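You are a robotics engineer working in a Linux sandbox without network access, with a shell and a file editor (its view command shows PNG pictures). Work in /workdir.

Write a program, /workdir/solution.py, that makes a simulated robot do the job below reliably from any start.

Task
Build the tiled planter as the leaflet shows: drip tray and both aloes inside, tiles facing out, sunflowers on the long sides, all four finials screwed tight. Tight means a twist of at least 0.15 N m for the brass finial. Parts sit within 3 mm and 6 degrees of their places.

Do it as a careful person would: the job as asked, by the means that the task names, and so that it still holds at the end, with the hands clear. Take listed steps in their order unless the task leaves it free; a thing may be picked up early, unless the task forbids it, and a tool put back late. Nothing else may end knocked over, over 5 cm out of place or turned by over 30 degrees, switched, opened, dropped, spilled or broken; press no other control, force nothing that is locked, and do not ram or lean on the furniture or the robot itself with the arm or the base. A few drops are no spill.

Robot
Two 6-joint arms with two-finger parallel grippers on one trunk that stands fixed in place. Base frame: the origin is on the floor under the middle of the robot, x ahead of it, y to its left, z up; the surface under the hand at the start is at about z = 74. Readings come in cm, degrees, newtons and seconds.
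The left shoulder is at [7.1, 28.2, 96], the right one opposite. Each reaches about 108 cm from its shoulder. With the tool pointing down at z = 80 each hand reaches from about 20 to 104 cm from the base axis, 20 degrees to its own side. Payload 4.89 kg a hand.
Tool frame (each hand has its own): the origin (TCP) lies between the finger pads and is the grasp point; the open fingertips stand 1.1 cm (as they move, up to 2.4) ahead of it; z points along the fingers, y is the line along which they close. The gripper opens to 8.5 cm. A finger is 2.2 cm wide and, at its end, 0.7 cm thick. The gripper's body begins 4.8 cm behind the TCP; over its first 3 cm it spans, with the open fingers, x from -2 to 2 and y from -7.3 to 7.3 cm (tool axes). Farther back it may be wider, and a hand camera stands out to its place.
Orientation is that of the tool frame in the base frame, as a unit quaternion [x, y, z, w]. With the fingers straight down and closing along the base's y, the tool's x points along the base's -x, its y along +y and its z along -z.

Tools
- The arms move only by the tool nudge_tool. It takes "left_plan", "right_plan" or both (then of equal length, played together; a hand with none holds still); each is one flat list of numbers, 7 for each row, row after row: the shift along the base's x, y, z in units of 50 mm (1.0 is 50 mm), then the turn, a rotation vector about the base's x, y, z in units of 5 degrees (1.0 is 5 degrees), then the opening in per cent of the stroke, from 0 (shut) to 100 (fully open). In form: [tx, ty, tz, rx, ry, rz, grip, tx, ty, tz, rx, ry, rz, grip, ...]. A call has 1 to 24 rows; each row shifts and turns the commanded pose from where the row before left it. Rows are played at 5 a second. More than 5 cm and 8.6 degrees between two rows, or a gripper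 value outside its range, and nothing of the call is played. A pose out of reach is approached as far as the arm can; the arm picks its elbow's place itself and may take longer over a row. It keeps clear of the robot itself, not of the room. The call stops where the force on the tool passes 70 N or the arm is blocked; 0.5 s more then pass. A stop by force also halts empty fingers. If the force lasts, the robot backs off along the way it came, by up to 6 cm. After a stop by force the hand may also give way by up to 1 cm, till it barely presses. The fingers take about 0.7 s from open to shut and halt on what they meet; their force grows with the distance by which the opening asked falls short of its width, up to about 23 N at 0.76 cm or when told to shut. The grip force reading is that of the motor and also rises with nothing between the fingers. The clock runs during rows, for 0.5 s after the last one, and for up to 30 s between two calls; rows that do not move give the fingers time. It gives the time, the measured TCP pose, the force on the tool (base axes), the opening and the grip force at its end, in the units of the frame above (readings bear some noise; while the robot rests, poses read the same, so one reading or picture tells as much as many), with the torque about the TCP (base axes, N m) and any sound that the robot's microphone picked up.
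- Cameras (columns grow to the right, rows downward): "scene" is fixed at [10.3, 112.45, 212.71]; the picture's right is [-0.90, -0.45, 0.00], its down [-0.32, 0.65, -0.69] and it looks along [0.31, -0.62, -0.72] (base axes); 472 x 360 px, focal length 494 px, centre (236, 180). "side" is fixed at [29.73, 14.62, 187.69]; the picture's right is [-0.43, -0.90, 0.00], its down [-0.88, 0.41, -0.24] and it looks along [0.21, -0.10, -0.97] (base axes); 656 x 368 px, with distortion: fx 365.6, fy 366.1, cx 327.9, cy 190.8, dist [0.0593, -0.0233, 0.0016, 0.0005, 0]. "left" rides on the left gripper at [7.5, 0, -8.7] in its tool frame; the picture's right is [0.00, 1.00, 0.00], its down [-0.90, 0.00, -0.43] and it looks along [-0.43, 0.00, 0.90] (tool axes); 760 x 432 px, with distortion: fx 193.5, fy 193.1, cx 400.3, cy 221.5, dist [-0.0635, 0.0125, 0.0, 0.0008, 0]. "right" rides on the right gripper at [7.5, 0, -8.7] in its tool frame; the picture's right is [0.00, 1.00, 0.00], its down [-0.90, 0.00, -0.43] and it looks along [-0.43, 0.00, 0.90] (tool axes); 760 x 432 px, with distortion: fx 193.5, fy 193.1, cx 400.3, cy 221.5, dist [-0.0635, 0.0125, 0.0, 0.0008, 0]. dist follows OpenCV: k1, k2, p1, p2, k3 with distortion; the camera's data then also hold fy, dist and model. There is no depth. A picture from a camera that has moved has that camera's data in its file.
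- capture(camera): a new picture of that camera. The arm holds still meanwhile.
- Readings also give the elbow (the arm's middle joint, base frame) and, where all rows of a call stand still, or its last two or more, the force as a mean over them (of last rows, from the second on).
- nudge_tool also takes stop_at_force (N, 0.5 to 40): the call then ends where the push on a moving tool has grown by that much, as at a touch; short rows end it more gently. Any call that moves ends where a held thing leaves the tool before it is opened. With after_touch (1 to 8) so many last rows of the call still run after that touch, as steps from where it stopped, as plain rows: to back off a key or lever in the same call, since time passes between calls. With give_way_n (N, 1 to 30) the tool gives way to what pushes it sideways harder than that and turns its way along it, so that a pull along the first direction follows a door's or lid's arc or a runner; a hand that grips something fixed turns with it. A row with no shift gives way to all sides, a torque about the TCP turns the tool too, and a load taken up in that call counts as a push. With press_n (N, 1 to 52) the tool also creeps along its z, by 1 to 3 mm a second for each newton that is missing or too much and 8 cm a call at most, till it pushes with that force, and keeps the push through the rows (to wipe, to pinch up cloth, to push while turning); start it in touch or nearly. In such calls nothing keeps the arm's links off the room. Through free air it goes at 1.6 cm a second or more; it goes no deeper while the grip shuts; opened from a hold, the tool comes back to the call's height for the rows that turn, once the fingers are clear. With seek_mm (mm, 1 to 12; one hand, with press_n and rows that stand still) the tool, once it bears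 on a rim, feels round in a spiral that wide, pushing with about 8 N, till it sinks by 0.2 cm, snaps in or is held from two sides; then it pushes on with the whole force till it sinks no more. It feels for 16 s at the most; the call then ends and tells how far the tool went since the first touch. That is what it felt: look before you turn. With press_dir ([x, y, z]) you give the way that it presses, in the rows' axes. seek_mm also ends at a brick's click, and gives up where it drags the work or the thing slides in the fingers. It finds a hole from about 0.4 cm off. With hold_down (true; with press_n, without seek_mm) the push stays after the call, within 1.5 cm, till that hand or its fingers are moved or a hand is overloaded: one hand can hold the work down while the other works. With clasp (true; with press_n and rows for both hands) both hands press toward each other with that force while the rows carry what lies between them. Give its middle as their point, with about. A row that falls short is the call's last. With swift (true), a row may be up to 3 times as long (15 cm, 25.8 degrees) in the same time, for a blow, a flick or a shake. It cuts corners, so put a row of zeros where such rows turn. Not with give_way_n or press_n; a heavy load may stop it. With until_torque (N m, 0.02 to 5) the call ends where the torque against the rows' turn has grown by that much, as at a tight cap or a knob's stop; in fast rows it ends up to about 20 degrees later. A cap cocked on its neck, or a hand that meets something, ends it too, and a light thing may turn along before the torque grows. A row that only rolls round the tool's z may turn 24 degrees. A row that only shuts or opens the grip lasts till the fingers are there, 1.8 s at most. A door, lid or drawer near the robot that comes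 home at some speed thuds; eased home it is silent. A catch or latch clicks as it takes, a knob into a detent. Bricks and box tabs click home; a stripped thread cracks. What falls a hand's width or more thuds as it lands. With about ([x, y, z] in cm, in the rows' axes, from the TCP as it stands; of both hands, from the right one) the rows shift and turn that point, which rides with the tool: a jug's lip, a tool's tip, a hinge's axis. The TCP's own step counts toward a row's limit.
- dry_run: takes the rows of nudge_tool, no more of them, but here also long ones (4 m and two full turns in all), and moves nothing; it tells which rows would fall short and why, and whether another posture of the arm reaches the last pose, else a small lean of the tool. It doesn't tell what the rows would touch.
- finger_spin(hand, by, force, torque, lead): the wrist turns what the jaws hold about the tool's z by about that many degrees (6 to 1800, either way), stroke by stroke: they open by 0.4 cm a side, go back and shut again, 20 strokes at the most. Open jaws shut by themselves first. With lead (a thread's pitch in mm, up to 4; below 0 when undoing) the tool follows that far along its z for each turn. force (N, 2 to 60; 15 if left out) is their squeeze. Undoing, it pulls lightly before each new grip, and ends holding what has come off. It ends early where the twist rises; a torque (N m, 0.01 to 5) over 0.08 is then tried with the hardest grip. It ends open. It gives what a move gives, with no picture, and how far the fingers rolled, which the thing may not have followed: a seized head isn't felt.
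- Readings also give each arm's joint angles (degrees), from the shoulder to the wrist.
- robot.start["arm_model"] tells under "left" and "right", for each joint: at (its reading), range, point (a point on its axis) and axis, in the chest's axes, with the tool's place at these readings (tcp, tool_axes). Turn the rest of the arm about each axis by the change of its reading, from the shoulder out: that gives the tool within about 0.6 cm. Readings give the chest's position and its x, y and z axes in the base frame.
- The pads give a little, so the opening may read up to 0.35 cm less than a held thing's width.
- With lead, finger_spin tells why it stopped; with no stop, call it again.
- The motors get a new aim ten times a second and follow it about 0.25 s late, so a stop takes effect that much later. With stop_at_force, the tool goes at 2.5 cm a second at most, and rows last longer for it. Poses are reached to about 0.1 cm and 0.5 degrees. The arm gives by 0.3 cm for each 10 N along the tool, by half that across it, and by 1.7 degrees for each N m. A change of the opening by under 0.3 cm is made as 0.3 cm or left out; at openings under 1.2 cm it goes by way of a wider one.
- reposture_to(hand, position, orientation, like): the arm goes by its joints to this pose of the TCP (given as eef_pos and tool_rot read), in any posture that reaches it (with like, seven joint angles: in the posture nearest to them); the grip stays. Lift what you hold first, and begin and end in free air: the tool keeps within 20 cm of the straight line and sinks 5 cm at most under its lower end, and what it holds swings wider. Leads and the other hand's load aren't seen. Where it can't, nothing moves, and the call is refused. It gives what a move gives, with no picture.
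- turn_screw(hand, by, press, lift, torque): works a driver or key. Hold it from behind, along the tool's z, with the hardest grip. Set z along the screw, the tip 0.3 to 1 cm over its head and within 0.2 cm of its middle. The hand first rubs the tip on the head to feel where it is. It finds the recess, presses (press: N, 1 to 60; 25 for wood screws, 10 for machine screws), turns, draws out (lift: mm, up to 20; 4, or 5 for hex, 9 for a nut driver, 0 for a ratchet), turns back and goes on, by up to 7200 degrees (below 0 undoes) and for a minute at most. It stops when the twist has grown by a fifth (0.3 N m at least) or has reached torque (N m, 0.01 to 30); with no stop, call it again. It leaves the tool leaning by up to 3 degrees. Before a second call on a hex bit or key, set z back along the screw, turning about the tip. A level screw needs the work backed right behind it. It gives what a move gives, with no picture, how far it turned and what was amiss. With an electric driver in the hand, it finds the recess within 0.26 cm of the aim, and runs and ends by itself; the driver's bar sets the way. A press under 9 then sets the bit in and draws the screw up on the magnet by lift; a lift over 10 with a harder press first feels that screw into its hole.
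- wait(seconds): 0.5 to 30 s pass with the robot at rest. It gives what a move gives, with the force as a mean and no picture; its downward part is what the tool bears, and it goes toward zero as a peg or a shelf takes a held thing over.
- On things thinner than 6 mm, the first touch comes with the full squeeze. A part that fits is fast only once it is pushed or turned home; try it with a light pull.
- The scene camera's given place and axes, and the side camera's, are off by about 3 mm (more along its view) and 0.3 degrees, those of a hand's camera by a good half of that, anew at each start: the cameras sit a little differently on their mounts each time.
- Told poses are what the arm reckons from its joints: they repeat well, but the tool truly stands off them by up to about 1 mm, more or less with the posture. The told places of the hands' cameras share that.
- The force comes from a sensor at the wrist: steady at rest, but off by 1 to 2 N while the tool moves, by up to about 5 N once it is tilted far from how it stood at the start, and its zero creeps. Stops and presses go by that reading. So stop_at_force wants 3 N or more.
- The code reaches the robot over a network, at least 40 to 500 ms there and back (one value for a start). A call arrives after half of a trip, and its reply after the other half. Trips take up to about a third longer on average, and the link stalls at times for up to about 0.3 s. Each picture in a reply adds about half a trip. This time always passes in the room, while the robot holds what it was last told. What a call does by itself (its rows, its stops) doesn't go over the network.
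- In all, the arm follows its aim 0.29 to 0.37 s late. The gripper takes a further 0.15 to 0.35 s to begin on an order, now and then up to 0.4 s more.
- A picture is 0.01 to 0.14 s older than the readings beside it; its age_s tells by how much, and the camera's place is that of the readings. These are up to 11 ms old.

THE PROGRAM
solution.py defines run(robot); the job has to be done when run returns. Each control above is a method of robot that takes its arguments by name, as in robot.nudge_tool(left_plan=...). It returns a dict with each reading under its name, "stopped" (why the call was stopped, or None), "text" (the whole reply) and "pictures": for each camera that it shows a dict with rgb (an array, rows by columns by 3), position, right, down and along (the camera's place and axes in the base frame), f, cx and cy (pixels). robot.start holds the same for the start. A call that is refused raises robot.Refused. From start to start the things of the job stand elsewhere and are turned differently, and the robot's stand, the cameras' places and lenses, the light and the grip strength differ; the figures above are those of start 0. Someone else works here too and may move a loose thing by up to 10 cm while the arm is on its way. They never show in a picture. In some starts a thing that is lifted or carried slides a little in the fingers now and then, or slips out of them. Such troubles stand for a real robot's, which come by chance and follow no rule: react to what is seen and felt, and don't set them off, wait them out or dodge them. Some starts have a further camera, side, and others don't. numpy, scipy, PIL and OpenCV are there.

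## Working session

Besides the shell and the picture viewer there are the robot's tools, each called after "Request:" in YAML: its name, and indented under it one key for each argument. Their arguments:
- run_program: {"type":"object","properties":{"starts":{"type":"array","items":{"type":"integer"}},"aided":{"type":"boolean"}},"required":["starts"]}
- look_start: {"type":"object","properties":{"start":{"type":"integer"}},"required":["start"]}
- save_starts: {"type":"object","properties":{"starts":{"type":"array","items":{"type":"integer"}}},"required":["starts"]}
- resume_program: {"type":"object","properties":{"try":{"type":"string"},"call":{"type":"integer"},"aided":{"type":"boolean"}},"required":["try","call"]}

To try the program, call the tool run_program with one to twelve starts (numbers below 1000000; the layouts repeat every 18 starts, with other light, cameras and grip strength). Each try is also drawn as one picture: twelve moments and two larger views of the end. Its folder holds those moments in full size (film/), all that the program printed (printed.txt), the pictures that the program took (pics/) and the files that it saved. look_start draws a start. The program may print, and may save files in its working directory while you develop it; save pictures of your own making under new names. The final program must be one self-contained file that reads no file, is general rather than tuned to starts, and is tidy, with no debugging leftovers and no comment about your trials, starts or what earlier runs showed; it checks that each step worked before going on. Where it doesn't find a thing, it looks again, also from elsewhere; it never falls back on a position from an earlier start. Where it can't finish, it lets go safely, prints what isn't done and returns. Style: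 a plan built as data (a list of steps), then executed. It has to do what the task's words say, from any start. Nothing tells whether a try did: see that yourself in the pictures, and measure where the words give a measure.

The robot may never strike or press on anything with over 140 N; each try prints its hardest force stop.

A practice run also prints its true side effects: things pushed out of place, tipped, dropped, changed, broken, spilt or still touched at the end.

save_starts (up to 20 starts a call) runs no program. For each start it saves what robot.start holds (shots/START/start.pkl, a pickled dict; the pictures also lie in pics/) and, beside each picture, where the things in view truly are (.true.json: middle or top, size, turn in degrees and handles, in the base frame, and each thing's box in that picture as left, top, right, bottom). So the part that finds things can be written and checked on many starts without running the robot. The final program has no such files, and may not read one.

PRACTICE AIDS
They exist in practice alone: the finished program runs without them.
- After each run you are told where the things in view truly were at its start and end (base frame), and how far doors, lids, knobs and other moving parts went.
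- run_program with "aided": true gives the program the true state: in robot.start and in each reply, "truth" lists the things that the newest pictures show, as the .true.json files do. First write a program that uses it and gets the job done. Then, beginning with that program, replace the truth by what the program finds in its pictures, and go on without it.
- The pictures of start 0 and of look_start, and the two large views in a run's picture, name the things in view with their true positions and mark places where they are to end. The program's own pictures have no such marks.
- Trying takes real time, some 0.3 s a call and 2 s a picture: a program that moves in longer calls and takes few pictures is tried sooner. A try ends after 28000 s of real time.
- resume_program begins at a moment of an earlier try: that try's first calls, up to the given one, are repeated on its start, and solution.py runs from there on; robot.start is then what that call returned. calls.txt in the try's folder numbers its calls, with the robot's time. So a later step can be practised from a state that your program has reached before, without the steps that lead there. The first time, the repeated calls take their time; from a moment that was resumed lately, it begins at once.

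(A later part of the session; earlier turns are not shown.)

Request:
run_program:
  starts: [0,1,2,3,4,5,6,7,8]

```text
start 0: the program ran to its end; ended at 44 s after 27 calls; force stops 0; side effects: none; picture: runs/011_start0/film.png
truly, at the start (base frame, cm): planter base middle [68.5, -3.0, 80.1], turned -90.0 degrees; grooved post middle [69.4, 32.1, 78.1], turned 118.0 degrees; grooved post middle [57.1, 29.1, 78.1], turned 50.0 degrees; grooved post middle [82.3, 28.1, 78.1], turned -57.0 degrees; grooved post middle [56.0, 37.3, 78.1], turned -89.0 degrees; grooved post middle [48.8, 29.6, 78.1], turned 71.0 degrees; grooved post middle [72.6, 27.1, 78.1], turned 154.0 degrees; sunflower tile middle [55.0, 16.9, 78.6], turned -84.0 degrees; sunflower tile middle [63.0, 17.7, 78.6], turned -84.0 degrees; sunflower tile middle [67.0, 18.1, 78.6], turned -84.0 degrees; sunflower tile middle [74.9, 19.0, 78.6], turned -84.0 degrees; daisy tile middle [59.0, 17.3, 78.6], turned -84.0 degrees; daisy tile middle [70.9, 18.6, 78.6], turned -84.0 degrees; zinc drip tray middle [62.7, -29.3, 75.7], turned -88.0 degrees; potted aloe middle [51.7, -31.4, 80.4], turned -41.0 degrees; potted aloe middle [53.4, -13.0, 80.4], turned 91.0 degrees
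truly, at the end (base frame, cm): planter base middle [68.5, -3.0, 80.1], turned -90.0 degrees; grooved post middle [69.4, 32.1, 78.1], turned 118.0 degrees; grooved post middle [57.1, 29.1, 78.1], turned 50.0 degrees; grooved post middle [82.3, 28.1, 78.1], turned -57.0 degrees; grooved post middle [56.0, 37.3, 78.1], turned -89.0 degrees; grooved post middle [48.8, 29.6, 78.1], turned 71.0 degrees; grooved post middle [72.6, 27.1, 78.1], turned 154.0 degrees; sunflower tile middle [55.0, 16.9, 78.6], turned -84.0 degrees; sunflower tile middle [63.0, 17.7, 78.6], turned -84.0 degrees; sunflower tile middle [67.0, 18.1, 78.6], turned -84.0 degrees; sunflower tile middle [74.9, 19.0, 78.6], turned -84.0 degrees; daisy tile middle [59.0, 17.3, 78.6], turned -84.0 degrees; daisy tile middle [70.9, 18.6, 78.6], turned -84.0 degrees; zinc drip tray middle [62.7, -29.3, 75.7], turned -88.0 degrees; potted aloe middle [51.7, -31.4, 80.4], turned -41.0 degrees; potted aloe middle [53.4, -13.0, 80.4], turned 91.0 degrees
[-76.6] -76.6 [79.1] [82.94, 10.01, 104.03][127.3, 127.3, 0.5]
[76.6] -76.6 [79.2] [82.95, -10.02, 104.0][127.1, -127.1, 0.2]

start 1: the program ran to its end; ended at 41 s after 27 calls; force stops 0; side effects: none; picture: runs/011_start1/film.png
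truly, at the start (base frame, cm): planter base middle [80.1, -2.9, 80.1], turned 2.0 degrees; grooved post middle [86.8, 33.9, 78.1], turned -9.0 degrees; grooved post middle [77.8, 39.4, 78.1], turned 77.0 degrees; grooved post middle [73.9, 46.5, 78.1], turned 167.0 degrees; grooved post middle [86.6, 12.0, 78.1], turned 31.0 degrees; grooved post middle [70.6, 28.9, 78.1], turned -72.0 degrees; grooved post middle [89.7, 23.3, 78.1], turned -130.0 degrees; sunflower tile middle [59.7, 13.5, 78.6], turned -70.0 degrees; sunflower tile middle [67.2, 16.3, 78.6], turned -70.0 degrees; sunflower tile middle [71.0, 17.7, 78.6], turned -70.0 degrees; sunflower tile middle [78.5, 20.5, 78.6], turned -70.0 degrees; daisy tile middle [63.5, 14.9, 78.6], turned -70.0 degrees; daisy tile middle [74.7, 19.1, 78.6], turned -70.0 degrees; zinc drip tray middle [80.2, -20.6, 75.7], turned -117.0 degrees; potted aloe middle [60.8, -20.6, 80.4], turned 157.0 degrees; potted aloe middle [58.4, -32.0, 80.4], turned -101.0 degrees
truly, at the end (base frame, cm): planter base middle [80.1, -2.9, 80.1], turned 2.0 degrees; grooved post middle [86.8, 33.9, 78.1], turned -9.0 degrees; grooved post middle [77.8, 39.4, 78.1], turned 77.0 degrees; grooved post middle [73.9, 46.5, 78.1], turned 167.0 degrees; grooved post middle [86.6, 12.0, 78.1], turned 31.0 degrees; grooved post middle [70.6, 28.9, 78.1], turned -72.0 degrees; grooved post middle [89.7, 23.3, 78.1], turned -130.0 degrees; sunflower tile middle [59.7, 13.5, 78.6], turned -70.0 degrees; sunflower tile middle [67.2, 16.3, 78.6], turned -70.0 degrees; sunflower tile middle [71.0, 17.7, 78.6], turned -70.0 degrees; sunflower tile middle [78.5, 20.5, 78.6], turned -70.0 degrees; daisy tile middle [63.5, 14.9, 78.6], turned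 -70.0 degrees; daisy tile middle [74.7, 19.1, 78.6], turned -70.0 degrees; zinc drip tray middle [80.2, -20.6, 75.7], turned -117.0 degrees; potted aloe middle [60.8, -20.6, 80.4], turned 157.0 degrees; potted aloe middle [58.4, -32.0, 80.4], turned -101.0 degrees
[-76.6] -76.6 [79.2] [82.95, 10.09, 104.02][-127.1, -127.3, -0.0]
[76.6] -76.5 [79.2] [82.98, -10.03, 103.97][126.9, -127.3, -0.2]

start 2: the program ran to its end; ended at 46 s after 27 calls; force stops 0; side effects: none; picture: runs/011_start2/film.png
truly, at the start (base frame, cm): planter base middle [85.9, 1.0, 80.1], turned -93.0 degrees; grooved post middle [62.4, 32.8, 78.1], turned -27.0 degrees; grooved post middle [82.0, 32.7, 78.1], turned -88.0 degrees; grooved post middle [84.9, 48.6, 78.1], turned 109.0 degrees; grooved post middle [79.1, 39.2, 78.1], turned 110.0 degrees; grooved post middle [73.4, 8.6, 78.1], turned 97.0 degrees; grooved post middle [90.6, 40.2, 78.1], turned -167.0 degrees; sunflower tile middle [69.9, 23.5, 78.6], turned -90.0 degrees; sunflower tile middle [77.9, 23.6, 78.6], turned -90.0 degrees; sunflower tile middle [81.9, 23.6, 78.6], turned -90.0 degrees; sunflower tile middle [89.9, 23.7, 78.6], turned -90.0 degrees; daisy tile middle [73.9, 23.5, 78.6], turned -90.0 degrees; daisy tile middle [85.9, 23.6, 78.6], turned -90.0 degrees; zinc drip tray middle [77.5, -23.8, 75.7], turned -90.0 degrees; potted aloe middle [70.9, -4.1, 80.4], turned 177.0 degrees; potted aloe middle [73.4, -43.0, 80.4], turned 47.0 degrees
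truly, at the end (base frame, cm): planter base middle [85.9, 1.0, 80.1], turned -93.0 degrees; grooved post middle [62.4, 32.8, 78.1], turned -27.0 degrees; grooved post middle [82.0, 32.7, 78.1], turned -88.0 degrees; grooved post middle [84.9, 48.6, 78.1], turned 109.0 degrees; grooved post middle [79.1, 39.2, 78.1], turned 110.0 degrees; grooved post middle [73.4, 8.6, 78.1], turned 97.0 degrees; grooved post middle [90.6, 40.2, 78.1], turned -167.0 degrees; sunflower tile middle [69.9, 23.5, 78.6], turned -90.0 degrees; sunflower tile middle [77.9, 23.6, 78.6], turned -90.0 degrees; sunflower tile middle [81.9, 23.6, 78.6], turned -90.0 degrees; sunflower tile middle [89.9, 23.7, 78.6], turned -90.0 degrees; daisy tile middle [73.9, 23.5, 78.6], turned -90.0 degrees; daisy tile middle [85.9, 23.6, 78.6], turned -90.0 degrees; zinc drip tray middle [77.5, -23.8, 75.7], turned -90.0 degrees; potted aloe middle [70.9, -4.1, 80.4], turned 177.0 degrees; potted aloe middle [73.4, -43.0, 80.4], turned 47.0 degrees
[-76.6] -76.6 [79.2] [82.94, 9.97, 103.98][-127.0, -127.4, -0.0]
[76.6] -76.6 [79.1] [83.02, -9.99, 104.01][127.1, -127.1, 0.2]

start 3: the program ran to its end; ended at 40 s after 27 calls; force stops 0; side effects: none; picture: runs/011_start3/film.png
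truly, at the start (base frame, cm): planter base middle [86.4, 3.2, 80.1], turned -90.0 degrees; grooved post middle [104.5, 36.6, 78.1], turned 7.0 degrees; grooved post middle [94.3, 23.9, 78.1], turned -141.0 degrees; grooved post middle [67.8, 10.2, 78.1], turned -80.0 degrees; grooved post middle [76.8, 40.4, 78.1], turned 149.0 degrees; grooved post middle [82.7, 45.7, 78.1], turned -155.0 degrees; grooved post middle [93.8, 30.3, 78.1], turned -179.0 degrees; sunflower tile middle [68.7, 20.8, 78.6], turned -82.0 degrees; sunflower tile middle [76.6, 21.9, 78.6], turned -82.0 degrees; sunflower tile middle [80.6, 22.5, 78.6], turned -82.0 degrees; sunflower tile middle [88.5, 23.6, 78.6], turned -82.0 degrees; daisy tile middle [72.6, 21.4, 78.6], turned -82.0 degrees; daisy tile middle [84.5, 23.0, 78.6], turned -82.0 degrees; zinc drip tray middle [76.9, -32.7, 75.7], turned 139.0 degrees; potted aloe middle [64.6, -18.7, 80.4], turned -171.0 degrees; potted aloe middle [70.1, -2.2, 80.4], turned -103.0 degrees
truly, at the end (base frame, cm): planter base middle [86.4, 3.2, 80.1], turned -90.0 degrees; grooved post middle [104.5, 36.6, 78.1], turned 7.0 degrees; grooved post middle [94.3, 23.9, 78.1], turned -141.0 degrees; grooved post middle [67.8, 10.2, 78.1], turned -80.0 degrees; grooved post middle [76.8, 40.4, 78.1], turned 149.0 degrees; grooved post middle [82.7, 45.7, 78.1], turned -155.0 degrees; grooved post middle [93.8, 30.3, 78.1], turned -179.0 degrees; sunflower tile middle [68.7, 20.8, 78.6], turned -82.0 degrees; sunflower tile middle [76.6, 21.9, 78.6], turned -82.0 degrees; sunflower tile middle [80.6, 22.5, 78.6], turned -82.0 degrees; sunflower tile middle [88.5, 23.6, 78.6], turned -82.0 degrees; daisy tile middle [72.6, 21.4, 78.6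], turned -82.0 degrees; daisy tile middle [84.5, 23.0, 78.6], turned -82.0 degrees; zinc drip tray middle [76.9, -32.7, 75.7], turned 139.0 degrees; potted aloe middle [64.6, -18.7, 80.4], turned -171.0 degrees; potted aloe middle [70.1, -2.2, 80.4], turned -103.0 degrees
[-76.6] -76.9 [79.2] [82.93, 10.01, 103.98][-127.5, -126.8, 0.2]
[76.6] -76.7 [79.2] [82.98, -10.0, 103.99][127.0, -127.0, 0.0]

start 4: the program ran to its end; ended at 41 s after 27 calls; force stops 0; side effects: none; picture: runs/011_start4/film.png
truly, at the start (base frame, cm): planter base middle [79.4, 0.6, 80.1], turned -35.0 degrees; grooved post middle [80.7, 35.5, 78.1], turned -25.0 degrees; grooved post middle [89.1, 30.0, 78.1], turned -172.0 degrees; grooved post middle [91.0, 44.1, 78.1], turned -92.0 degrees; grooved post middle [57.5, 14.5, 78.1], turned -62.0 degrees; grooved post middle [71.3, 39.9, 78.1], turned 168.0 degrees; grooved post middle [91.4, 19.7, 78.1], turned -83.0 degrees; sunflower tile middle [66.1, 22.4, 78.6], turned -88.0 degrees; sunflower tile middle [74.1, 22.6, 78.6], turned -88.0 degrees; sunflower tile middle [78.1, 22.8, 78.6], turned -88.0 degrees; sunflower tile middle [86.1, 23.1, 78.6], turned -88.0 degrees; daisy tile middle [70.1, 22.5, 78.6], turned -88.0 degrees; daisy tile middle [82.1, 22.9, 78.6], turned -88.0 degrees; zinc drip tray middle [68.5, -38.7, 75.7], turned -52.0 degrees; potted aloe middle [61.7, -9.2, 80.4], turned -90.0 degrees; potted aloe middle [70.9, -18.6, 80.4], turned 158.0 degrees
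truly, at the end (base frame, cm): planter base middle [79.4, 0.6, 80.1], turned -35.0 degrees; grooved post middle [80.7, 35.5, 78.1], turned -25.0 degrees; grooved post middle [89.1, 30.0, 78.1], turned -172.0 degrees; grooved post middle [91.0, 44.1, 78.1], turned -92.0 degrees; grooved post middle [57.5, 14.5, 78.1], turned -62.0 degrees; grooved post middle [71.3, 39.9, 78.1], turned 168.0 degrees; grooved post middle [91.4, 19.7, 78.1], turned -83.0 degrees; sunflower tile middle [66.1, 22.4, 78.6], turned -88.0 degrees; sunflower tile middle [74.1, 22.6, 78.6], turned -88.0 degrees; sunflower tile middle [78.1, 22.8, 78.6], turned -88.0 degrees; sunflower tile middle [86.1, 23.1, 78.6], turned -88.0 degrees; daisy tile middle [70.1, 22.5, 78.6], turned -88.0 degrees; daisy tile middle [82.1, 22.9, 78.6], turned -88.0 degrees; zinc drip tray middle [68.5, -38.7, 75.7], turned -52.0 degrees; potted aloe middle [61.7, -9.2, 80.4], turned -90.0 degrees; potted aloe middle [70.9, -18.6, 80.4], turned 158.0 degrees
[-76.6] -76.8 [79.2] [82.98, 10.06, 103.98][-127.2, -127.0, -0.2]
[76.6] -76.7 [79.1] [82.97, -10.01, 103.96][127.2, -127.2, -0.4]

start 5: the program ran to its end; ended at 43 s after 27 calls; force stops 0; side effects: none; picture: runs/011_start5/film.png
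truly, at the start (base frame, cm): planter base middle [74.7, -14.4, 80.1], turned 104.0 degrees; grooved post middle [86.3, 3.2, 78.1], turned 59.0 degrees; grooved post middle [71.7, 17.2, 78.1], turned -88.0 degrees; grooved post middle [48.7, 29.9, 78.1], turned -110.0 degrees; grooved post middle [69.2, 24.3, 78.1], turned -117.0 degrees; grooved post middle [59.6, 17.7, 78.1], turned -157.0 degrees; grooved post middle [70.8, 35.0, 78.1], turned 33.0 degrees; sunflower tile middle [54.9, 10.0, 78.6], turned -91.0 degrees; sunflower tile middle [62.9, 9.9, 78.6], turned -91.0 degrees; sunflower tile middle [66.9, 9.8, 78.6], turned -91.0 degrees; sunflower tile middle [74.9, 9.7, 78.6], turned -91.0 degrees; daisy tile middle [58.9, 9.9, 78.6], turned -91.0 degrees; daisy tile middle [70.9, 9.7, 78.6], turned -91.0 degrees; zinc drip tray middle [63.0, -40.8, 75.7], turned -90.0 degrees; potted aloe middle [53.3, -32.4, 80.4], turned -105.0 degrees; potted aloe middle [50.1, -41.2, 80.4], turned 128.0 degrees
truly, at the end (base frame, cm): planter base middle [74.7, -14.4, 80.1], turned 104.0 degrees; grooved post middle [86.3, 3.2, 78.1], turned 59.0 degrees; grooved post middle [71.7, 17.2, 78.1], turned -88.0 degrees; grooved post middle [48.7, 29.9, 78.1], turned -110.0 degrees; grooved post middle [69.2, 24.3, 78.1], turned -117.0 degrees; grooved post middle [59.6, 17.7, 78.1], turned -157.0 degrees; grooved post middle [70.8, 35.0, 78.1], turned 33.0 degrees; sunflower tile middle [54.9, 10.0, 78.6], turned -91.0 degrees; sunflower tile middle [62.9, 9.9, 78.6], turned -91.0 degrees; sunflower tile middle [66.9, 9.8, 78.6], turned -91.0 degrees; sunflower tile middle [74.9, 9.7, 78.6], turned -91.0 degrees; daisy tile middle [58.9, 9.9, 78.6], turned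 -91.0 degrees; daisy tile middle [70.9, 9.7, 78.6], turned -91.0 degrees; zinc drip tray middle [63.0, -40.8, 75.7], turned -90.0 degrees; potted aloe middle [53.3, -32.4, 80.4], turned -105.0 degrees; potted aloe middle [50.1, -41.2, 80.4], turned 128.0 degrees
[-76.6] -76.8 [79.1] [82.98, 10.0, 103.9][-127.3, -126.9, 0.2]
[76.6] -76.7 [79.1] [83.02, -9.98, 104.02][127.3, -127.3, -0.2]

start 6: the program ran to its end; ended at 43 s after 27 calls; force stops 0; side effects: none; picture: runs/011_start6/film.png
truly, at the start (base frame, cm): planter base middle [67.4, 3.4, 80.1], turned -94.0 degrees; grooved post middle [50.0, 46.7, 78.1], turned -46.0 degrees; grooved post middle [50.5, 40.6, 78.1], turned 174.0 degrees; grooved post middle [54.8, 12.0, 78.1], turned -171.0 degrees; grooved post middle [54.1, 17.2, 78.1], turned 41.0 degrees; grooved post middle [69.4, 43.1, 78.1], turned 27.0 degrees; grooved post middle [60.3, 37.4, 78.1], turned -40.0 degrees; sunflower tile middle [53.4, 24.7, 78.6], turned -89.0 degrees; sunflower tile middle [61.4, 24.8, 78.6], turned -89.0 degrees; sunflower tile middle [65.4, 24.8, 78.6], turned -89.0 degrees; sunflower tile middle [73.4, 24.9, 78.6], turned -89.0 degrees; daisy tile middle [57.4, 24.7, 78.6], turned -89.0 degrees; daisy tile middle [69.4, 24.9, 78.6], turned -89.0 degrees; zinc drip tray middle [58.9, -29.9, 75.7], turned 7.0 degrees; potted aloe middle [47.6, -14.6, 80.4], turned 110.0 degrees; potted aloe middle [64.5, -41.0, 80.4], turned 177.0 degrees
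truly, at the end (base frame, cm): planter base middle [67.4, 3.4, 80.1], turned -94.0 degrees; grooved post middle [50.0, 46.7, 78.1], turned -46.0 degrees; grooved post middle [50.5, 40.6, 78.1], turned 174.0 degrees; grooved post middle [54.8, 12.0, 78.1], turned -171.0 degrees; grooved post middle [54.1, 17.2, 78.1], turned 41.0 degrees; grooved post middle [69.4, 43.1, 78.1], turned 27.0 degrees; grooved post middle [60.3, 37.4, 78.1], turned -40.0 degrees; sunflower tile middle [53.4, 24.7, 78.6], turned -89.0 degrees; sunflower tile middle [61.4, 24.8, 78.6], turned -89.0 degrees; sunflower tile middle [65.4, 24.8, 78.6], turned -89.0 degrees; sunflower tile middle [73.4, 24.9, 78.6], turned -89.0 degrees; daisy tile middle [57.4, 24.7, 78.6], turned -89.0 degrees; daisy tile middle [69.4, 24.9, 78.6], turned -89.0 degrees; zinc drip tray middle [58.9, -29.9, 75.7], turned 7.0 degrees; potted aloe middle [47.6, -14.6, 80.4], turned 110.0 degrees; potted aloe middle [64.5, -41.0, 80.4], turned 177.0 degrees
[-76.6] -76.8 [79.2] [82.9, 10.04, 104.0][127.1, 127.1, -0.2]
[76.6] -76.5 [79.2] [82.97, -10.0, 104.01][126.9, -127.3, -0.2]

start 7: the program ran to its end; ended at 44 s after 27 calls; force stops 0; side effects: none; picture: runs/011_start7/film.png
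truly, at the start (base frame, cm): planter base middle [66.0, -10.4, 80.1], turned 178.0 degrees; grooved post middle [57.8, 16.4, 78.1], turned -21.0 degrees; grooved post middle [58.2, 1.5, 78.1], turned -155.0 degrees; grooved post middle [86.4, -1.4, 78.1], turned 92.0 degrees; grooved post middle [63.5, 42.7, 78.1], turned -14.0 degrees; grooved post middle [81.0, 32.3, 78.1], turned -18.0 degrees; grooved post middle [74.7, 33.3, 78.1], turned 134.0 degrees; sunflower tile middle [65.7, 22.9, 78.6], turned -89.0 degrees; sunflower tile middle [73.7, 23.1, 78.6], turned -89.0 degrees; sunflower tile middle [77.7, 23.2, 78.6], turned -89.0 degrees; sunflower tile middle [85.7, 23.4, 78.6], turned -89.0 degrees; daisy tile middle [69.7, 23.0, 78.6], turned -89.0 degrees; daisy tile middle [81.7, 23.3, 78.6], turned -89.0 degrees; zinc drip tray middle [66.7, -27.9, 75.7], turned 84.0 degrees; potted aloe middle [57.0, -22.1, 80.4], turned -93.0 degrees; potted aloe middle [58.8, -42.2, 80.4], turned -100.0 degrees
truly, at the end (base frame, cm): planter base middle [66.0, -10.4, 80.1], turned 178.0 degrees; grooved post middle [57.8, 16.4, 78.1], turned -21.0 degrees; grooved post middle [58.2, 1.5, 78.1], turned -155.0 degrees; grooved post middle [86.4, -1.4, 78.1], turned 92.0 degrees; grooved post middle [63.5, 42.7, 78.1], turned -14.0 degrees; grooved post middle [81.0, 32.3, 78.1], turned -18.0 degrees; grooved post middle [74.7, 33.3, 78.1], turned 134.0 degrees; sunflower tile middle [65.7, 22.9, 78.6], turned -89.0 degrees; sunflower tile middle [73.7, 23.1, 78.6], turned -89.0 degrees; sunflower tile middle [77.7, 23.2, 78.6], turned -89.0 degrees; sunflower tile middle [85.7, 23.4, 78.6], turned -89.0 degrees; daisy tile middle [69.7, 23.0, 78.6], turned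 -89.0 degrees; daisy tile middle [81.7, 23.3, 78.6], turned -89.0 degrees; zinc drip tray middle [66.7, -27.9, 75.7], turned 84.0 degrees; potted aloe middle [57.0, -22.1, 80.4], turned -93.0 degrees; potted aloe middle [58.8, -42.2, 80.4], turned -100.0 degrees
[-76.6] -76.7 [79.2] [82.92, 10.07, 103.94][127.1, 127.3, -0.2]
[76.6] -76.6 [79.2] [82.98, -10.03, 103.92][126.9, -127.3, -0.2]

start 8: the program ran to its end; ended at 50 s after 27 calls; force stops 0; side effects: none; picture: runs/011_start8/film.png
truly, at the start (base frame, cm): planter base middle [64.7, -13.8, 80.1], turned -161.0 degrees; grooved post middle [48.4, 3.3, 78.1], turned -121.0 degrees; grooved post middle [77.1, 34.4, 78.1], turned 153.0 degrees; grooved post middle [55.8, 21.4, 78.1], turned 99.0 degrees; grooved post middle [70.8, 22.5, 78.1], turned -131.0 degrees; grooved post middle [51.9, 34.3, 78.1], turned -160.0 degrees; grooved post middle [67.4, 30.3, 78.1], turned 10.0 degrees; sunflower tile middle [62.5, 14.3, 78.6], turned -91.0 degrees; sunflower tile middle [70.5, 14.2, 78.6], turned -91.0 degrees; sunflower tile middle [74.5, 14.1, 78.6], turned -91.0 degrees; sunflower tile middle [82.5, 14.0, 78.6], turned -91.0 degrees; daisy tile middle [66.5, 14.2, 78.6], turned -91.0 degrees; daisy tile middle [78.5, 14.1, 78.6], turned -91.0 degrees; zinc drip tray middle [60.6, -37.0, 75.7], turned -90.0 degrees; potted aloe middle [52.8, -51.5, 80.4], turned -31.0 degrees; potted aloe middle [52.3, -40.3, 80.4], turned 92.0 degrees
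truly, at the end (base frame, cm): planter base middle [64.7, -13.8, 80.1], turned -161.0 degrees; grooved post middle [48.4, 3.3, 78.1], turned -121.0 degrees; grooved post middle [77.1, 34.4, 78.1], turned 153.0 degrees; grooved post middle [55.8, 21.4, 78.1], turned 99.0 degrees; grooved post middle [70.8, 22.5, 78.1], turned -131.0 degrees; grooved post middle [51.9, 34.3, 78.1], turned -160.0 degrees; grooved post middle [67.4, 30.3, 78.1], turned 10.0 degrees; sunflower tile middle [62.5, 14.3, 78.6], turned -91.0 degrees; sunflower tile middle [70.5, 14.2, 78.6], turned -91.0 degrees; sunflower tile middle [74.5, 14.1, 78.6], turned -91.0 degrees; sunflower tile middle [82.5, 14.0, 78.6], turned -91.0 degrees; daisy tile middle [66.5, 14.2, 78.6], turned -91.0 degrees; daisy tile middle [78.5, 14.1, 78.6], turned -91.0 degrees; zinc drip tray middle [60.6, -37.0, 75.7], turned -90.0 degrees; potted aloe middle [52.8, -51.5, 80.4], turned -31.0 degrees; potted aloe middle [52.3, -40.3, 80.4], turned 92.0 degrees
[-76.6] -76.5 [79.2] [82.9, 9.99, 103.92][-127.0, -127.4, 0.2]
[76.6] -76.8 [79.2] [82.96, -10.05, 103.97][127.3, -126.9, -0.2]
```

Request:
run_program:
  starts: [9,10,11,12,13,14,15,16,17]

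```text
start 9: the program ran to its end; ended at 45 s after 27 calls; force stops 0; side effects: none; picture: runs/012_start9/film.png
truly, at the start (base frame, cm): planter base middle [67.7, -3.5, 80.1], turned -88.0 degrees; grooved post middle [65.7, 31.9, 78.1], turned -124.0 degrees; grooved post middle [87.0, 22.3, 78.1], turned -175.0 degrees; grooved post middle [79.0, 8.2, 78.1], turned -53.0 degrees; grooved post middle [56.1, 1.3, 78.1], turned -22.0 degrees; grooved post middle [72.0, 32.1, 78.1], turned -178.0 degrees; grooved post middle [47.5, 13.7, 78.1], turned -19.0 degrees; sunflower tile middle [57.4, 16.1, 78.6], turned -68.0 degrees; sunflower tile middle [64.8, 19.2, 78.6], turned -68.0 degrees; sunflower tile middle [68.5, 20.7, 78.6], turned -68.0 degrees; sunflower tile middle [75.9, 23.7, 78.6], turned -68.0 degrees; daisy tile middle [61.1, 17.7, 78.6], turned -68.0 degrees; daisy tile middle [72.2, 22.2, 78.6], turned -68.0 degrees; zinc drip tray middle [68.1, -21.8, 75.7], turned 6.0 degrees; potted aloe middle [48.8, 5.3, 80.4], turned 150.0 degrees; potted aloe middle [55.5, -34.0, 80.4], turned -151.0 degrees
truly, at the end (base frame, cm): planter base middle [67.7, -3.5, 80.1], turned -88.0 degrees; grooved post middle [65.7, 31.9, 78.1], turned -124.0 degrees; grooved post middle [87.0, 22.3, 78.1], turned -175.0 degrees; grooved post middle [79.0, 8.2, 78.1], turned -53.0 degrees; grooved post middle [56.1, 1.3, 78.1], turned -22.0 degrees; grooved post middle [72.0, 32.1, 78.1], turned -178.0 degrees; grooved post middle [47.5, 13.7, 78.1], turned -19.0 degrees; sunflower tile middle [57.4, 16.1, 78.6], turned -68.0 degrees; sunflower tile middle [64.8, 19.2, 78.6], turned -68.0 degrees; sunflower tile middle [68.5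, 20.7, 78.6], turned -68.0 degrees; sunflower tile middle [75.9, 23.7, 78.6], turned -68.0 degrees; daisy tile middle [61.1, 17.7, 78.6], turned -68.0 degrees; daisy tile middle [72.2, 22.2, 78.6], turned -68.0 degrees; zinc drip tray middle [68.1, -21.8, 75.7], turned 6.0 degrees; potted aloe middle [48.8, 5.3, 80.4], turned 150.0 degrees; potted aloe middle [55.5, -34.0, 80.4], turned -151.0 degrees
[-76.6] -76.5 [79.2] [83.0, 10.01, 103.95][-126.9, -127.3, 0.2]
[76.6] -76.7 [79.2] [82.96, -9.99, 103.92][127.1, -126.9, 0.2]

start 10: the program ran to its end; ended at 48 s after 27 calls; force stops 0; side effects: none; picture: runs/012_start10/film.png
truly, at the start (base frame, cm): planter base middle [76.2, 3.5, 80.1], turned 11.0 degrees; grooved post middle [62.8, 42.5, 78.1], turned -125.0 degrees; grooved post middle [75.7, 41.5, 78.1], turned -140.0 degrees; grooved post middle [80.1, 30.4, 78.1], turned 3.0 degrees; grooved post middle [87.3, 38.4, 78.1], turned 85.0 degrees; grooved post middle [87.0, 29.5, 78.1], turned 86.0 degrees; grooved post middle [86.4, 45.4, 78.1], turned 86.0 degrees; sunflower tile middle [65.2, 22.9, 78.6], turned -95.0 degrees; sunflower tile middle [73.2, 22.1, 78.6], turned -95.0 degrees; sunflower tile middle [77.2, 21.7, 78.6], turned -95.0 degrees; sunflower tile middle [85.1, 21.0, 78.6], turned -95.0 degrees; daisy tile middle [69.2, 22.5, 78.6], turned -95.0 degrees; daisy tile middle [81.2, 21.3, 78.6], turned -95.0 degrees; zinc drip tray middle [73.1, -22.2, 75.7], turned -86.0 degrees; potted aloe middle [55.8, 7.8, 80.4], turned -17.0 degrees; potted aloe middle [60.7, -21.0, 80.4], turned 81.0 degrees
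truly, at the end (base frame, cm): planter base middle [76.2, 3.5, 80.1], turned 11.0 degrees; grooved post middle [62.8, 42.5, 78.1], turned -125.0 degrees; grooved post middle [75.7, 41.5, 78.1], turned -140.0 degrees; grooved post middle [80.1, 30.4, 78.1], turned 3.0 degrees; grooved post middle [87.3, 38.4, 78.1], turned 85.0 degrees; grooved post middle [87.0, 29.5, 78.1], turned 86.0 degrees; grooved post middle [86.4, 45.4, 78.1], turned 86.0 degrees; sunflower tile middle [65.2, 22.9, 78.6], turned -95.0 degrees; sunflower tile middle [73.2, 22.1, 78.6], turned -95.0 degrees; sunflower tile middle [77.2, 21.7, 78.6], turned -95.0 degrees; sunflower tile middle [85.1, 21.0, 78.6], turned -95.0 degrees; daisy tile middle [69.2, 22.5, 78.6], turned -95.0 degrees; daisy tile middle [81.2, 21.3, 78.6], turned -95.0 degrees; zinc drip tray middle [73.1, -22.2, 75.7], turned -86.0 degrees; potted aloe middle [55.8, 7.8, 80.4], turned -17.0 degrees; potted aloe middle [60.7, -21.0, 80.4], turned 81.0 degrees
[-76.6] -76.4 [79.2] [83.03, 10.01, 103.98][-126.9, -127.3, -0.0]
[76.6] -76.4 [79.2] [82.96, -9.94, 103.98][127.0, -127.4, 0.4]

start 11: the program ran to its end; ended at 42 s after 27 calls; force stops 0; side effects: none; picture: runs/012_start11/film.png
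truly, at the start (base frame, cm): planter base middle [80.4, -5.0, 80.1], turned 95.0 degrees; grooved post middle [57.7, 31.1, 78.1], turned -65.0 degrees; grooved post middle [88.4, 24.6, 78.1], turned -60.0 degrees; grooved post middle [77.5, 40.4, 78.1], turned 10.0 degrees; grooved post middle [81.0, 26.0, 78.1], turned -129.0 degrees; grooved post middle [57.6, 7.4, 78.1], turned 85.0 degrees; grooved post middle [78.4, 35.6, 78.1], turned -171.0 degrees; sunflower tile middle [56.2, 17.3, 78.6], turned -88.0 degrees; sunflower tile middle [64.2, 17.6, 78.6], turned -88.0 degrees; sunflower tile middle [68.2, 17.8, 78.6], turned -88.0 degrees; sunflower tile middle [76.2, 18.1, 78.6], turned -88.0 degrees; daisy tile middle [60.2, 17.4, 78.6], turned -88.0 degrees; daisy tile middle [72.2, 17.9, 78.6], turned -88.0 degrees; zinc drip tray middle [67.1, -29.7, 75.7], turned -87.0 degrees; potted aloe middle [64.2, -46.4, 80.4], turned -38.0 degrees; potted aloe middle [55.1, -23.8, 80.4], turned 141.0 degrees
truly, at the end (base frame, cm): planter base middle [80.4, -5.0, 80.1], turned 95.0 degrees; grooved post middle [57.7, 31.1, 78.1], turned -65.0 degrees; grooved post middle [88.4, 24.6, 78.1], turned -60.0 degrees; grooved post middle [77.5, 40.4, 78.1], turned 10.0 degrees; grooved post middle [81.0, 26.0, 78.1], turned -129.0 degrees; grooved post middle [57.6, 7.4, 78.1], turned 85.0 degrees; grooved post middle [78.4, 35.6, 78.1], turned -171.0 degrees; sunflower tile middle [56.2, 17.3, 78.6], turned -88.0 degrees; sunflower tile middle [64.2, 17.6, 78.6], turned -88.0 degrees; sunflower tile middle [68.2, 17.8, 78.6], turned -88.0 degrees; sunflower tile middle [76.2, 18.1, 78.6], turned -88.0 degrees; daisy tile middle [60.2, 17.4, 78.6], turned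 -88.0 degrees; daisy tile middle [72.2, 17.9, 78.6], turned -88.0 degrees; zinc drip tray middle [67.1, -29.7, 75.7], turned -87.0 degrees; potted aloe middle [64.2, -46.4, 80.4], turned -38.0 degrees; potted aloe middle [55.1, -23.8, 80.4], turned 141.0 degrees
[-76.6] -76.7 [79.2] [82.98, 10.03, 104.02][127.1, 127.5, -0.4]
[76.6] -76.6 [79.2] [82.95, -10.04, 103.98][127.0, -127.4, -0.0]

start 12: the program ran to its end; ended at 45 s after 27 calls; force stops 0; side effects: none; picture: runs/012_start12/film.png
truly, at the start (base frame, cm): planter base middle [76.6, 3.0, 80.1], turned -93.0 degrees; grooved post middle [73.9, 32.3, 78.1], turned 87.0 degrees; grooved post middle [65.6, 40.7, 78.1], turned 83.0 degrees; grooved post middle [63.9, 47.2, 78.1], turned -16.0 degrees; grooved post middle [57.5, 31.4, 78.1], turned 110.0 degrees; grooved post middle [62.6, 8.3, 78.1], turned 180.0 degrees; grooved post middle [60.5, 24.8, 78.1], turned 155.0 degrees; sunflower tile middle [67.0, 24.3, 78.6], turned -92.0 degrees; sunflower tile middle [75.0, 24.0, 78.6], turned -92.0 degrees; sunflower tile middle [79.0, 23.9, 78.6], turned -92.0 degrees; sunflower tile middle [87.0, 23.6, 78.6], turned -92.0 degrees; daisy tile middle [71.0, 24.1, 78.6], turned -92.0 degrees; daisy tile middle [83.0, 23.7, 78.6], turned -92.0 degrees; zinc drip tray middle [72.6, -22.6, 75.7], turned -113.0 degrees; potted aloe middle [59.9, -19.3, 80.4], turned -48.0 degrees; potted aloe middle [61.4, -28.5, 80.4], turned -25.0 degrees
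truly, at the end (base frame, cm): planter base middle [76.6, 3.0, 80.1], turned -93.0 degrees; grooved post middle [73.9, 32.3, 78.1], turned 87.0 degrees; grooved post middle [65.6, 40.7, 78.1], turned 83.0 degrees; grooved post middle [63.9, 47.2, 78.1], turned -16.0 degrees; grooved post middle [57.5, 31.4, 78.1], turned 110.0 degrees; grooved post middle [62.6, 8.3, 78.1], turned 180.0 degrees; grooved post middle [60.5, 24.8, 78.1], turned 155.0 degrees; sunflower tile middle [67.0, 24.3, 78.6], turned -92.0 degrees; sunflower tile middle [75.0, 24.0, 78.6], turned -92.0 degrees; sunflower tile middle [79.0, 23.9, 78.6], turned -92.0 degrees; sunflower tile middle [87.0, 23.6, 78.6], turned -92.0 degrees; daisy tile middle [71.0, 24.1, 78.6], turned -92.0 degrees; daisy tile middle [83.0, 23.7, 78.6], turned -92.0 degrees; zinc drip tray middle [72.6, -22.6, 75.7], turned -113.0 degrees; potted aloe middle [59.9, -19.3, 80.4], turned -48.0 degrees; potted aloe middle [61.4, -28.5, 80.4], turned -25.0 degrees
[-76.6] -76.9 [79.1] [82.94, 10.05, 104.0][-127.3, -126.9, 0.4]
[76.6] -76.6 [79.2] [82.95, -9.97, 103.95][127.2, -127.2, 0.2]

start 13: the program ran to its end; ended at 50 s after 27 calls; force stops 0; side effects: none; picture: runs/012_start13/film.png
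truly, at the start (base frame, cm): planter base middle [75.3, -9.3, 80.1], turned -82.0 degrees; grooved post middle [51.3, 26.7, 78.1], turned -125.0 degrees; grooved post middle [81.1, 25.4, 78.1], turned -12.0 degrees; grooved post middle [77.8, 6.2, 78.1], turned 23.0 degrees; grooved post middle [64.2, 21.9, 78.1], turned 21.0 degrees; grooved post middle [56.1, 34.4, 78.1], turned 138.0 degrees; grooved post middle [50.3, 11.5, 78.1], turned 71.0 degrees; sunflower tile middle [55.5, 13.5, 78.6], turned -90.0 degrees; sunflower tile middle [63.5, 13.5, 78.6], turned -90.0 degrees; sunflower tile middle [67.5, 13.5, 78.6], turned -90.0 degrees; sunflower tile middle [75.5, 13.5, 78.6], turned -90.0 degrees; daisy tile middle [59.5, 13.5, 78.6], turned -90.0 degrees; daisy tile middle [71.5, 13.5, 78.6], turned -90.0 degrees; zinc drip tray middle [60.3, -38.5, 75.7], turned -102.0 degrees; potted aloe middle [48.8, -19.5, 80.4], turned 145.0 degrees; potted aloe middle [62.2, -16.3, 80.4], turned 173.0 degrees
truly, at the end (base frame, cm): planter base middle [75.3, -9.3, 80.1], turned -82.0 degrees; grooved post middle [51.3, 26.7, 78.1], turned -125.0 degrees; grooved post middle [81.1, 25.4, 78.1], turned -12.0 degrees; grooved post middle [77.8, 6.2, 78.1], turned 23.0 degrees; grooved post middle [64.2, 21.9, 78.1], turned 21.0 degrees; grooved post middle [56.1, 34.4, 78.1], turned 138.0 degrees; grooved post middle [50.3, 11.5, 78.1], turned 71.0 degrees; sunflower tile middle [55.5, 13.5, 78.6], turned -90.0 degrees; sunflower tile middle [63.5, 13.5, 78.6], turned -90.0 degrees; sunflower tile middle [67.5, 13.5, 78.6], turned -90.0 degrees; sunflower tile middle [75.5, 13.5, 78.6], turned -90.0 degrees; daisy tile middle [59.5, 13.5, 78.6], turned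 -90.0 degrees; daisy tile middle [71.5, 13.5, 78.6], turned -90.0 degrees; zinc drip tray middle [60.3, -38.5, 75.7], turned -102.0 degrees; potted aloe middle [48.8, -19.5, 80.4], turned 145.0 degrees; potted aloe middle [62.2, -16.3, 80.4], turned 173.0 degrees
[-76.6] -76.5 [79.1] [83.04, 9.99, 103.95][-127.0, -127.2, -0.2]
[76.6] -76.6 [79.1] [82.99, -9.98, 103.94][127.0, -127.4, -0.2]

start 14: the program ran to its end; ended at 53 s after 27 calls; force stops 0; side effects: none; picture: runs/012_start14/film.png
truly, at the start (base frame, cm): planter base middle [78.0, -12.4, 80.1], turned -104.0 degrees; grooved post middle [59.7, -1.2, 78.1], turned -159.0 degrees; grooved post middle [60.6, 26.8, 78.1], turned -168.0 degrees; grooved post middle [88.8, 4.8, 78.1], turned 145.0 degrees; grooved post middle [65.3, 18.7, 78.1], turned 36.0 degrees; grooved post middle [65.3, 34.6, 78.1], turned -35.0 degrees; grooved post middle [89.0, 14.9, 78.1], turned 2.0 degrees; sunflower tile middle [60.3, 6.4, 78.6], turned -91.0 degrees; sunflower tile middle [68.3, 6.2, 78.6], turned -91.0 degrees; sunflower tile middle [72.3, 6.2, 78.6], turned -91.0 degrees; sunflower tile middle [80.3, 6.0, 78.6], turned -91.0 degrees; daisy tile middle [64.3, 6.3, 78.6], turned -91.0 degrees; daisy tile middle [76.3, 6.1, 78.6], turned -91.0 degrees; zinc drip tray middle [65.0, -43.0, 75.7], turned -91.0 degrees; potted aloe middle [59.1, -17.4, 80.4], turned 63.0 degrees; potted aloe middle [56.2, -33.0, 80.4], turned -85.0 degrees
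truly, at the end (base frame, cm): planter base middle [78.0, -12.4, 80.1], turned -104.0 degrees; grooved post middle [59.7, -1.2, 78.1], turned -159.0 degrees; grooved post middle [60.6, 26.8, 78.1], turned -168.0 degrees; grooved post middle [88.8, 4.8, 78.1], turned 145.0 degrees; grooved post middle [65.3, 18.7, 78.1], turned 36.0 degrees; grooved post middle [65.3, 34.6, 78.1], turned -35.0 degrees; grooved post middle [89.0, 14.9, 78.1], turned 2.0 degrees; sunflower tile middle [60.3, 6.4, 78.6], turned -91.0 degrees; sunflower tile middle [68.3, 6.2, 78.6], turned -91.0 degrees; sunflower tile middle [72.3, 6.2, 78.6], turned -91.0 degrees; sunflower tile middle [80.3, 6.0, 78.6], turned -91.0 degrees; daisy tile middle [64.3, 6.3, 78.6], turned -91.0 degrees; daisy tile middle [76.3, 6.1, 78.6], turned -91.0 degrees; zinc drip tray middle [65.0, -43.0, 75.7], turned -91.0 degrees; potted aloe middle [59.1, -17.4, 80.4], turned 63.0 degrees; potted aloe middle [56.2, -33.0, 80.4], turned -85.0 degrees
[-76.7] -76.5 [79.2] [82.93, 10.02, 104.01][-127.0, -127.4, 0.2]
[76.6] -76.7 [79.2] [82.95, -10.01, 103.94][127.1, -127.1, -0.2]

start 15: the program ran to its end; ended at 51 s after 27 calls; force stops 0; side effects: none; picture: runs/012_start15/film.png
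truly, at the start (base frame, cm): planter base middle [65.7, -6.0, 80.1], turned -2.0 degrees; grooved post middle [63.3, 5.2, 78.1], turned 170.0 degrees; grooved post middle [57.5, 39.7, 78.1], turned -74.0 degrees; grooved post middle [73.2, 7.7, 78.1], turned -71.0 degrees; grooved post middle [45.8, 0.0, 78.1], turned -16.0 degrees; grooved post middle [60.4, 32.6, 78.1], turned 0.0 degrees; grooved post middle [55.4, 30.6, 78.1], turned -58.0 degrees; sunflower tile middle [50.2, 22.7, 78.6], turned -100.0 degrees; sunflower tile middle [58.1, 21.2, 78.6], turned -100.0 degrees; sunflower tile middle [62.0, 20.5, 78.6], turned -100.0 degrees; sunflower tile middle [69.9, 19.1, 78.6], turned -100.0 degrees; daisy tile middle [54.1, 22.0, 78.6], turned -100.0 degrees; daisy tile middle [65.9, 19.8, 78.6], turned -100.0 degrees; zinc drip tray middle [60.1, -29.0, 75.7], turned -86.0 degrees; potted aloe middle [43.0, -12.6, 80.4], turned -71.0 degrees; potted aloe middle [46.1, -36.2, 80.4], turned 39.0 degrees
truly, at the end (base frame, cm): planter base middle [65.7, -6.0, 80.1], turned -2.0 degrees; grooved post middle [63.3, 5.2, 78.1], turned 170.0 degrees; grooved post middle [57.5, 39.7, 78.1], turned -74.0 degrees; grooved post middle [73.2, 7.7, 78.1], turned -71.0 degrees; grooved post middle [45.8, 0.0, 78.1], turned -16.0 degrees; grooved post middle [60.4, 32.6, 78.1], turned 0.0 degrees; grooved post middle [55.4, 30.6, 78.1], turned -58.0 degrees; sunflower tile middle [50.2, 22.7, 78.6], turned -100.0 degrees; sunflower tile middle [58.1, 21.2, 78.6], turned -100.0 degrees; sunflower tile middle [62.0, 20.5, 78.6], turned -100.0 degrees; sunflower tile middle [69.9, 19.1, 78.6], turned -100.0 degrees; daisy tile middle [54.1, 22.0, 78.6], turned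 -100.0 degrees; daisy tile middle [65.9, 19.8, 78.6], turned -100.0 degrees; zinc drip tray middle [60.1, -29.0, 75.7], turned -86.0 degrees; potted aloe middle [43.0, -12.6, 80.4], turned -71.0 degrees; potted aloe middle [46.1, -36.2, 80.4], turned 39.0 degrees
[-76.6] -76.5 [79.1] [82.97, 9.99, 103.91][-126.9, -127.3, 0.2]
[76.6] -76.8 [79.2] [82.94, -10.02, 103.91][127.3, -127.3, -0.5]

start 16: the program ran to its end; ended at 45 s after 27 calls; force stops 0; side effects: none; picture: runs/012_start16/film.png
truly, at the start (base frame, cm): planter base middle [65.8, 3.5, 80.1], turned 58.0 degrees; grooved post middle [65.1, 45.3, 78.1], turned 167.0 degrees; grooved post middle [83.7, 37.3, 78.1], turned 124.0 degrees; grooved post middle [76.4, 44.9, 78.1], turned -35.0 degrees; grooved post middle [50.2, 38.5, 78.1], turned -24.0 degrees; grooved post middle [75.4, 39.4, 78.1], turned -105.0 degrees; grooved post middle [44.0, 13.9, 78.1], turned 99.0 degrees; sunflower tile middle [50.7, 27.9, 78.6], turned -99.0 degrees; sunflower tile middle [58.6, 26.7, 78.6], turned -99.0 degrees; sunflower tile middle [62.6, 26.1, 78.6], turned -99.0 degrees; sunflower tile middle [70.5, 24.9, 78.6], turned -99.0 degrees; daisy tile middle [54.7, 27.3, 78.6], turned -99.0 degrees; daisy tile middle [66.6, 25.5, 78.6], turned -99.0 degrees; zinc drip tray middle [55.7, -23.0, 75.7], turned -87.0 degrees; potted aloe middle [53.3, -39.9, 80.4], turned 54.0 degrees; potted aloe middle [45.9, -1.6, 80.4], turned 176.0 degrees
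truly, at the end (base frame, cm): planter base middle [65.8, 3.5, 80.1], turned 58.0 degrees; grooved post middle [65.1, 45.3, 78.1], turned 167.0 degrees; grooved post middle [83.7, 37.3, 78.1], turned 124.0 degrees; grooved post middle [76.4, 44.9, 78.1], turned -35.0 degrees; grooved post middle [50.2, 38.5, 78.1], turned -24.0 degrees; grooved post middle [75.4, 39.4, 78.1], turned -105.0 degrees; grooved post middle [44.0, 13.9, 78.1], turned 99.0 degrees; sunflower tile middle [50.7, 27.9, 78.6], turned -99.0 degrees; sunflower tile middle [58.6, 26.7, 78.6], turned -99.0 degrees; sunflower tile middle [62.6, 26.1, 78.6], turned -99.0 degrees; sunflower tile middle [70.5, 24.9, 78.6], turned -99.0 degrees; daisy tile middle [54.7, 27.3, 78.6], turned -99.0 degrees; daisy tile middle [66.6, 25.5, 78.6], turned -99.0 degrees; zinc drip tray middle [55.7, -23.0, 75.7], turned -87.0 degrees; potted aloe middle [53.3, -39.9, 80.4], turned 54.0 degrees; potted aloe middle [45.9, -1.6, 80.4], turned 176.0 degrees
[-76.6] -76.7 [79.2] [82.93, 10.03, 104.01][-127.2, -127.2, -0.0]
[76.6] -76.9 [79.2] [82.99, -9.99, 103.98][127.4, -127.0, -0.2]

start 17: the program ran to its end; ended at 51 s after 27 calls; force stops 0; side effects: none; picture: runs/012_start17/film.png
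truly, at the start (base frame, cm): planter base middle [73.3, -6.0, 80.1], turned -6.0 degrees; grooved post middle [70.1, 39.9, 78.1], turned 133.0 degrees; grooved post middle [92.3, 32.0, 78.1], turned 143.0 degrees; grooved post middle [83.8, 7.6, 78.1], turned 125.0 degrees; grooved post middle [65.3, 34.1, 78.1], turned -75.0 degrees; grooved post middle [74.9, 44.9, 78.1], turned 140.0 degrees; grooved post middle [90.6, 21.8, 78.1], turned -1.0 degrees; sunflower tile middle [61.3, 26.8, 78.6], turned -97.0 degrees; sunflower tile middle [69.2, 25.8, 78.6], turned -97.0 degrees; sunflower tile middle [73.2, 25.4, 78.6], turned -97.0 degrees; sunflower tile middle [81.1, 24.4, 78.6], turned -97.0 degrees; daisy tile middle [65.2, 26.3, 78.6], turned -97.0 degrees; daisy tile middle [77.1, 24.9, 78.6], turned -97.0 degrees; zinc drip tray middle [68.7, -27.4, 75.7], turned -88.0 degrees; potted aloe middle [56.5, -20.1, 80.4], turned -52.0 degrees; potted aloe middle [64.2, -42.6, 80.4], turned -97.0 degrees
truly, at the end (base frame, cm): planter base middle [73.3, -6.0, 80.1], turned -6.0 degrees; grooved post middle [70.1, 39.9, 78.1], turned 133.0 degrees; grooved post middle [92.3, 32.0, 78.1], turned 143.0 degrees; grooved post middle [83.8, 7.6, 78.1], turned 125.0 degrees; grooved post middle [65.3, 34.1, 78.1], turned -75.0 degrees; grooved post middle [74.9, 44.9, 78.1], turned 140.0 degrees; grooved post middle [90.6, 21.8, 78.1], turned -1.0 degrees; sunflower tile middle [61.3, 26.8, 78.6], turned -97.0 degrees; sunflower tile middle [69.2, 25.8, 78.6], turned -97.0 degrees; sunflower tile middle [73.2, 25.4, 78.6], turned -97.0 degrees; sunflower tile middle [81.1, 24.4, 78.6], turned -97.0 degrees; daisy tile middle [65.2, 26.3, 78.6], turned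 -97.0 degrees; daisy tile middle [77.1, 24.9, 78.6], turned -97.0 degrees; zinc drip tray middle [68.7, -27.4, 75.7], turned -88.0 degrees; potted aloe middle [56.5, -20.1, 80.4], turned -52.0 degrees; potted aloe middle [64.2, -42.6, 80.4], turned -97.0 degrees
[-76.6] -76.5 [79.2] [82.92, 10.03, 103.95][-127.1, -127.3, -0.0]
[76.6] -76.7 [79.2] [82.98, -10.03, 103.96][127.1, -127.3, -0.4]
```

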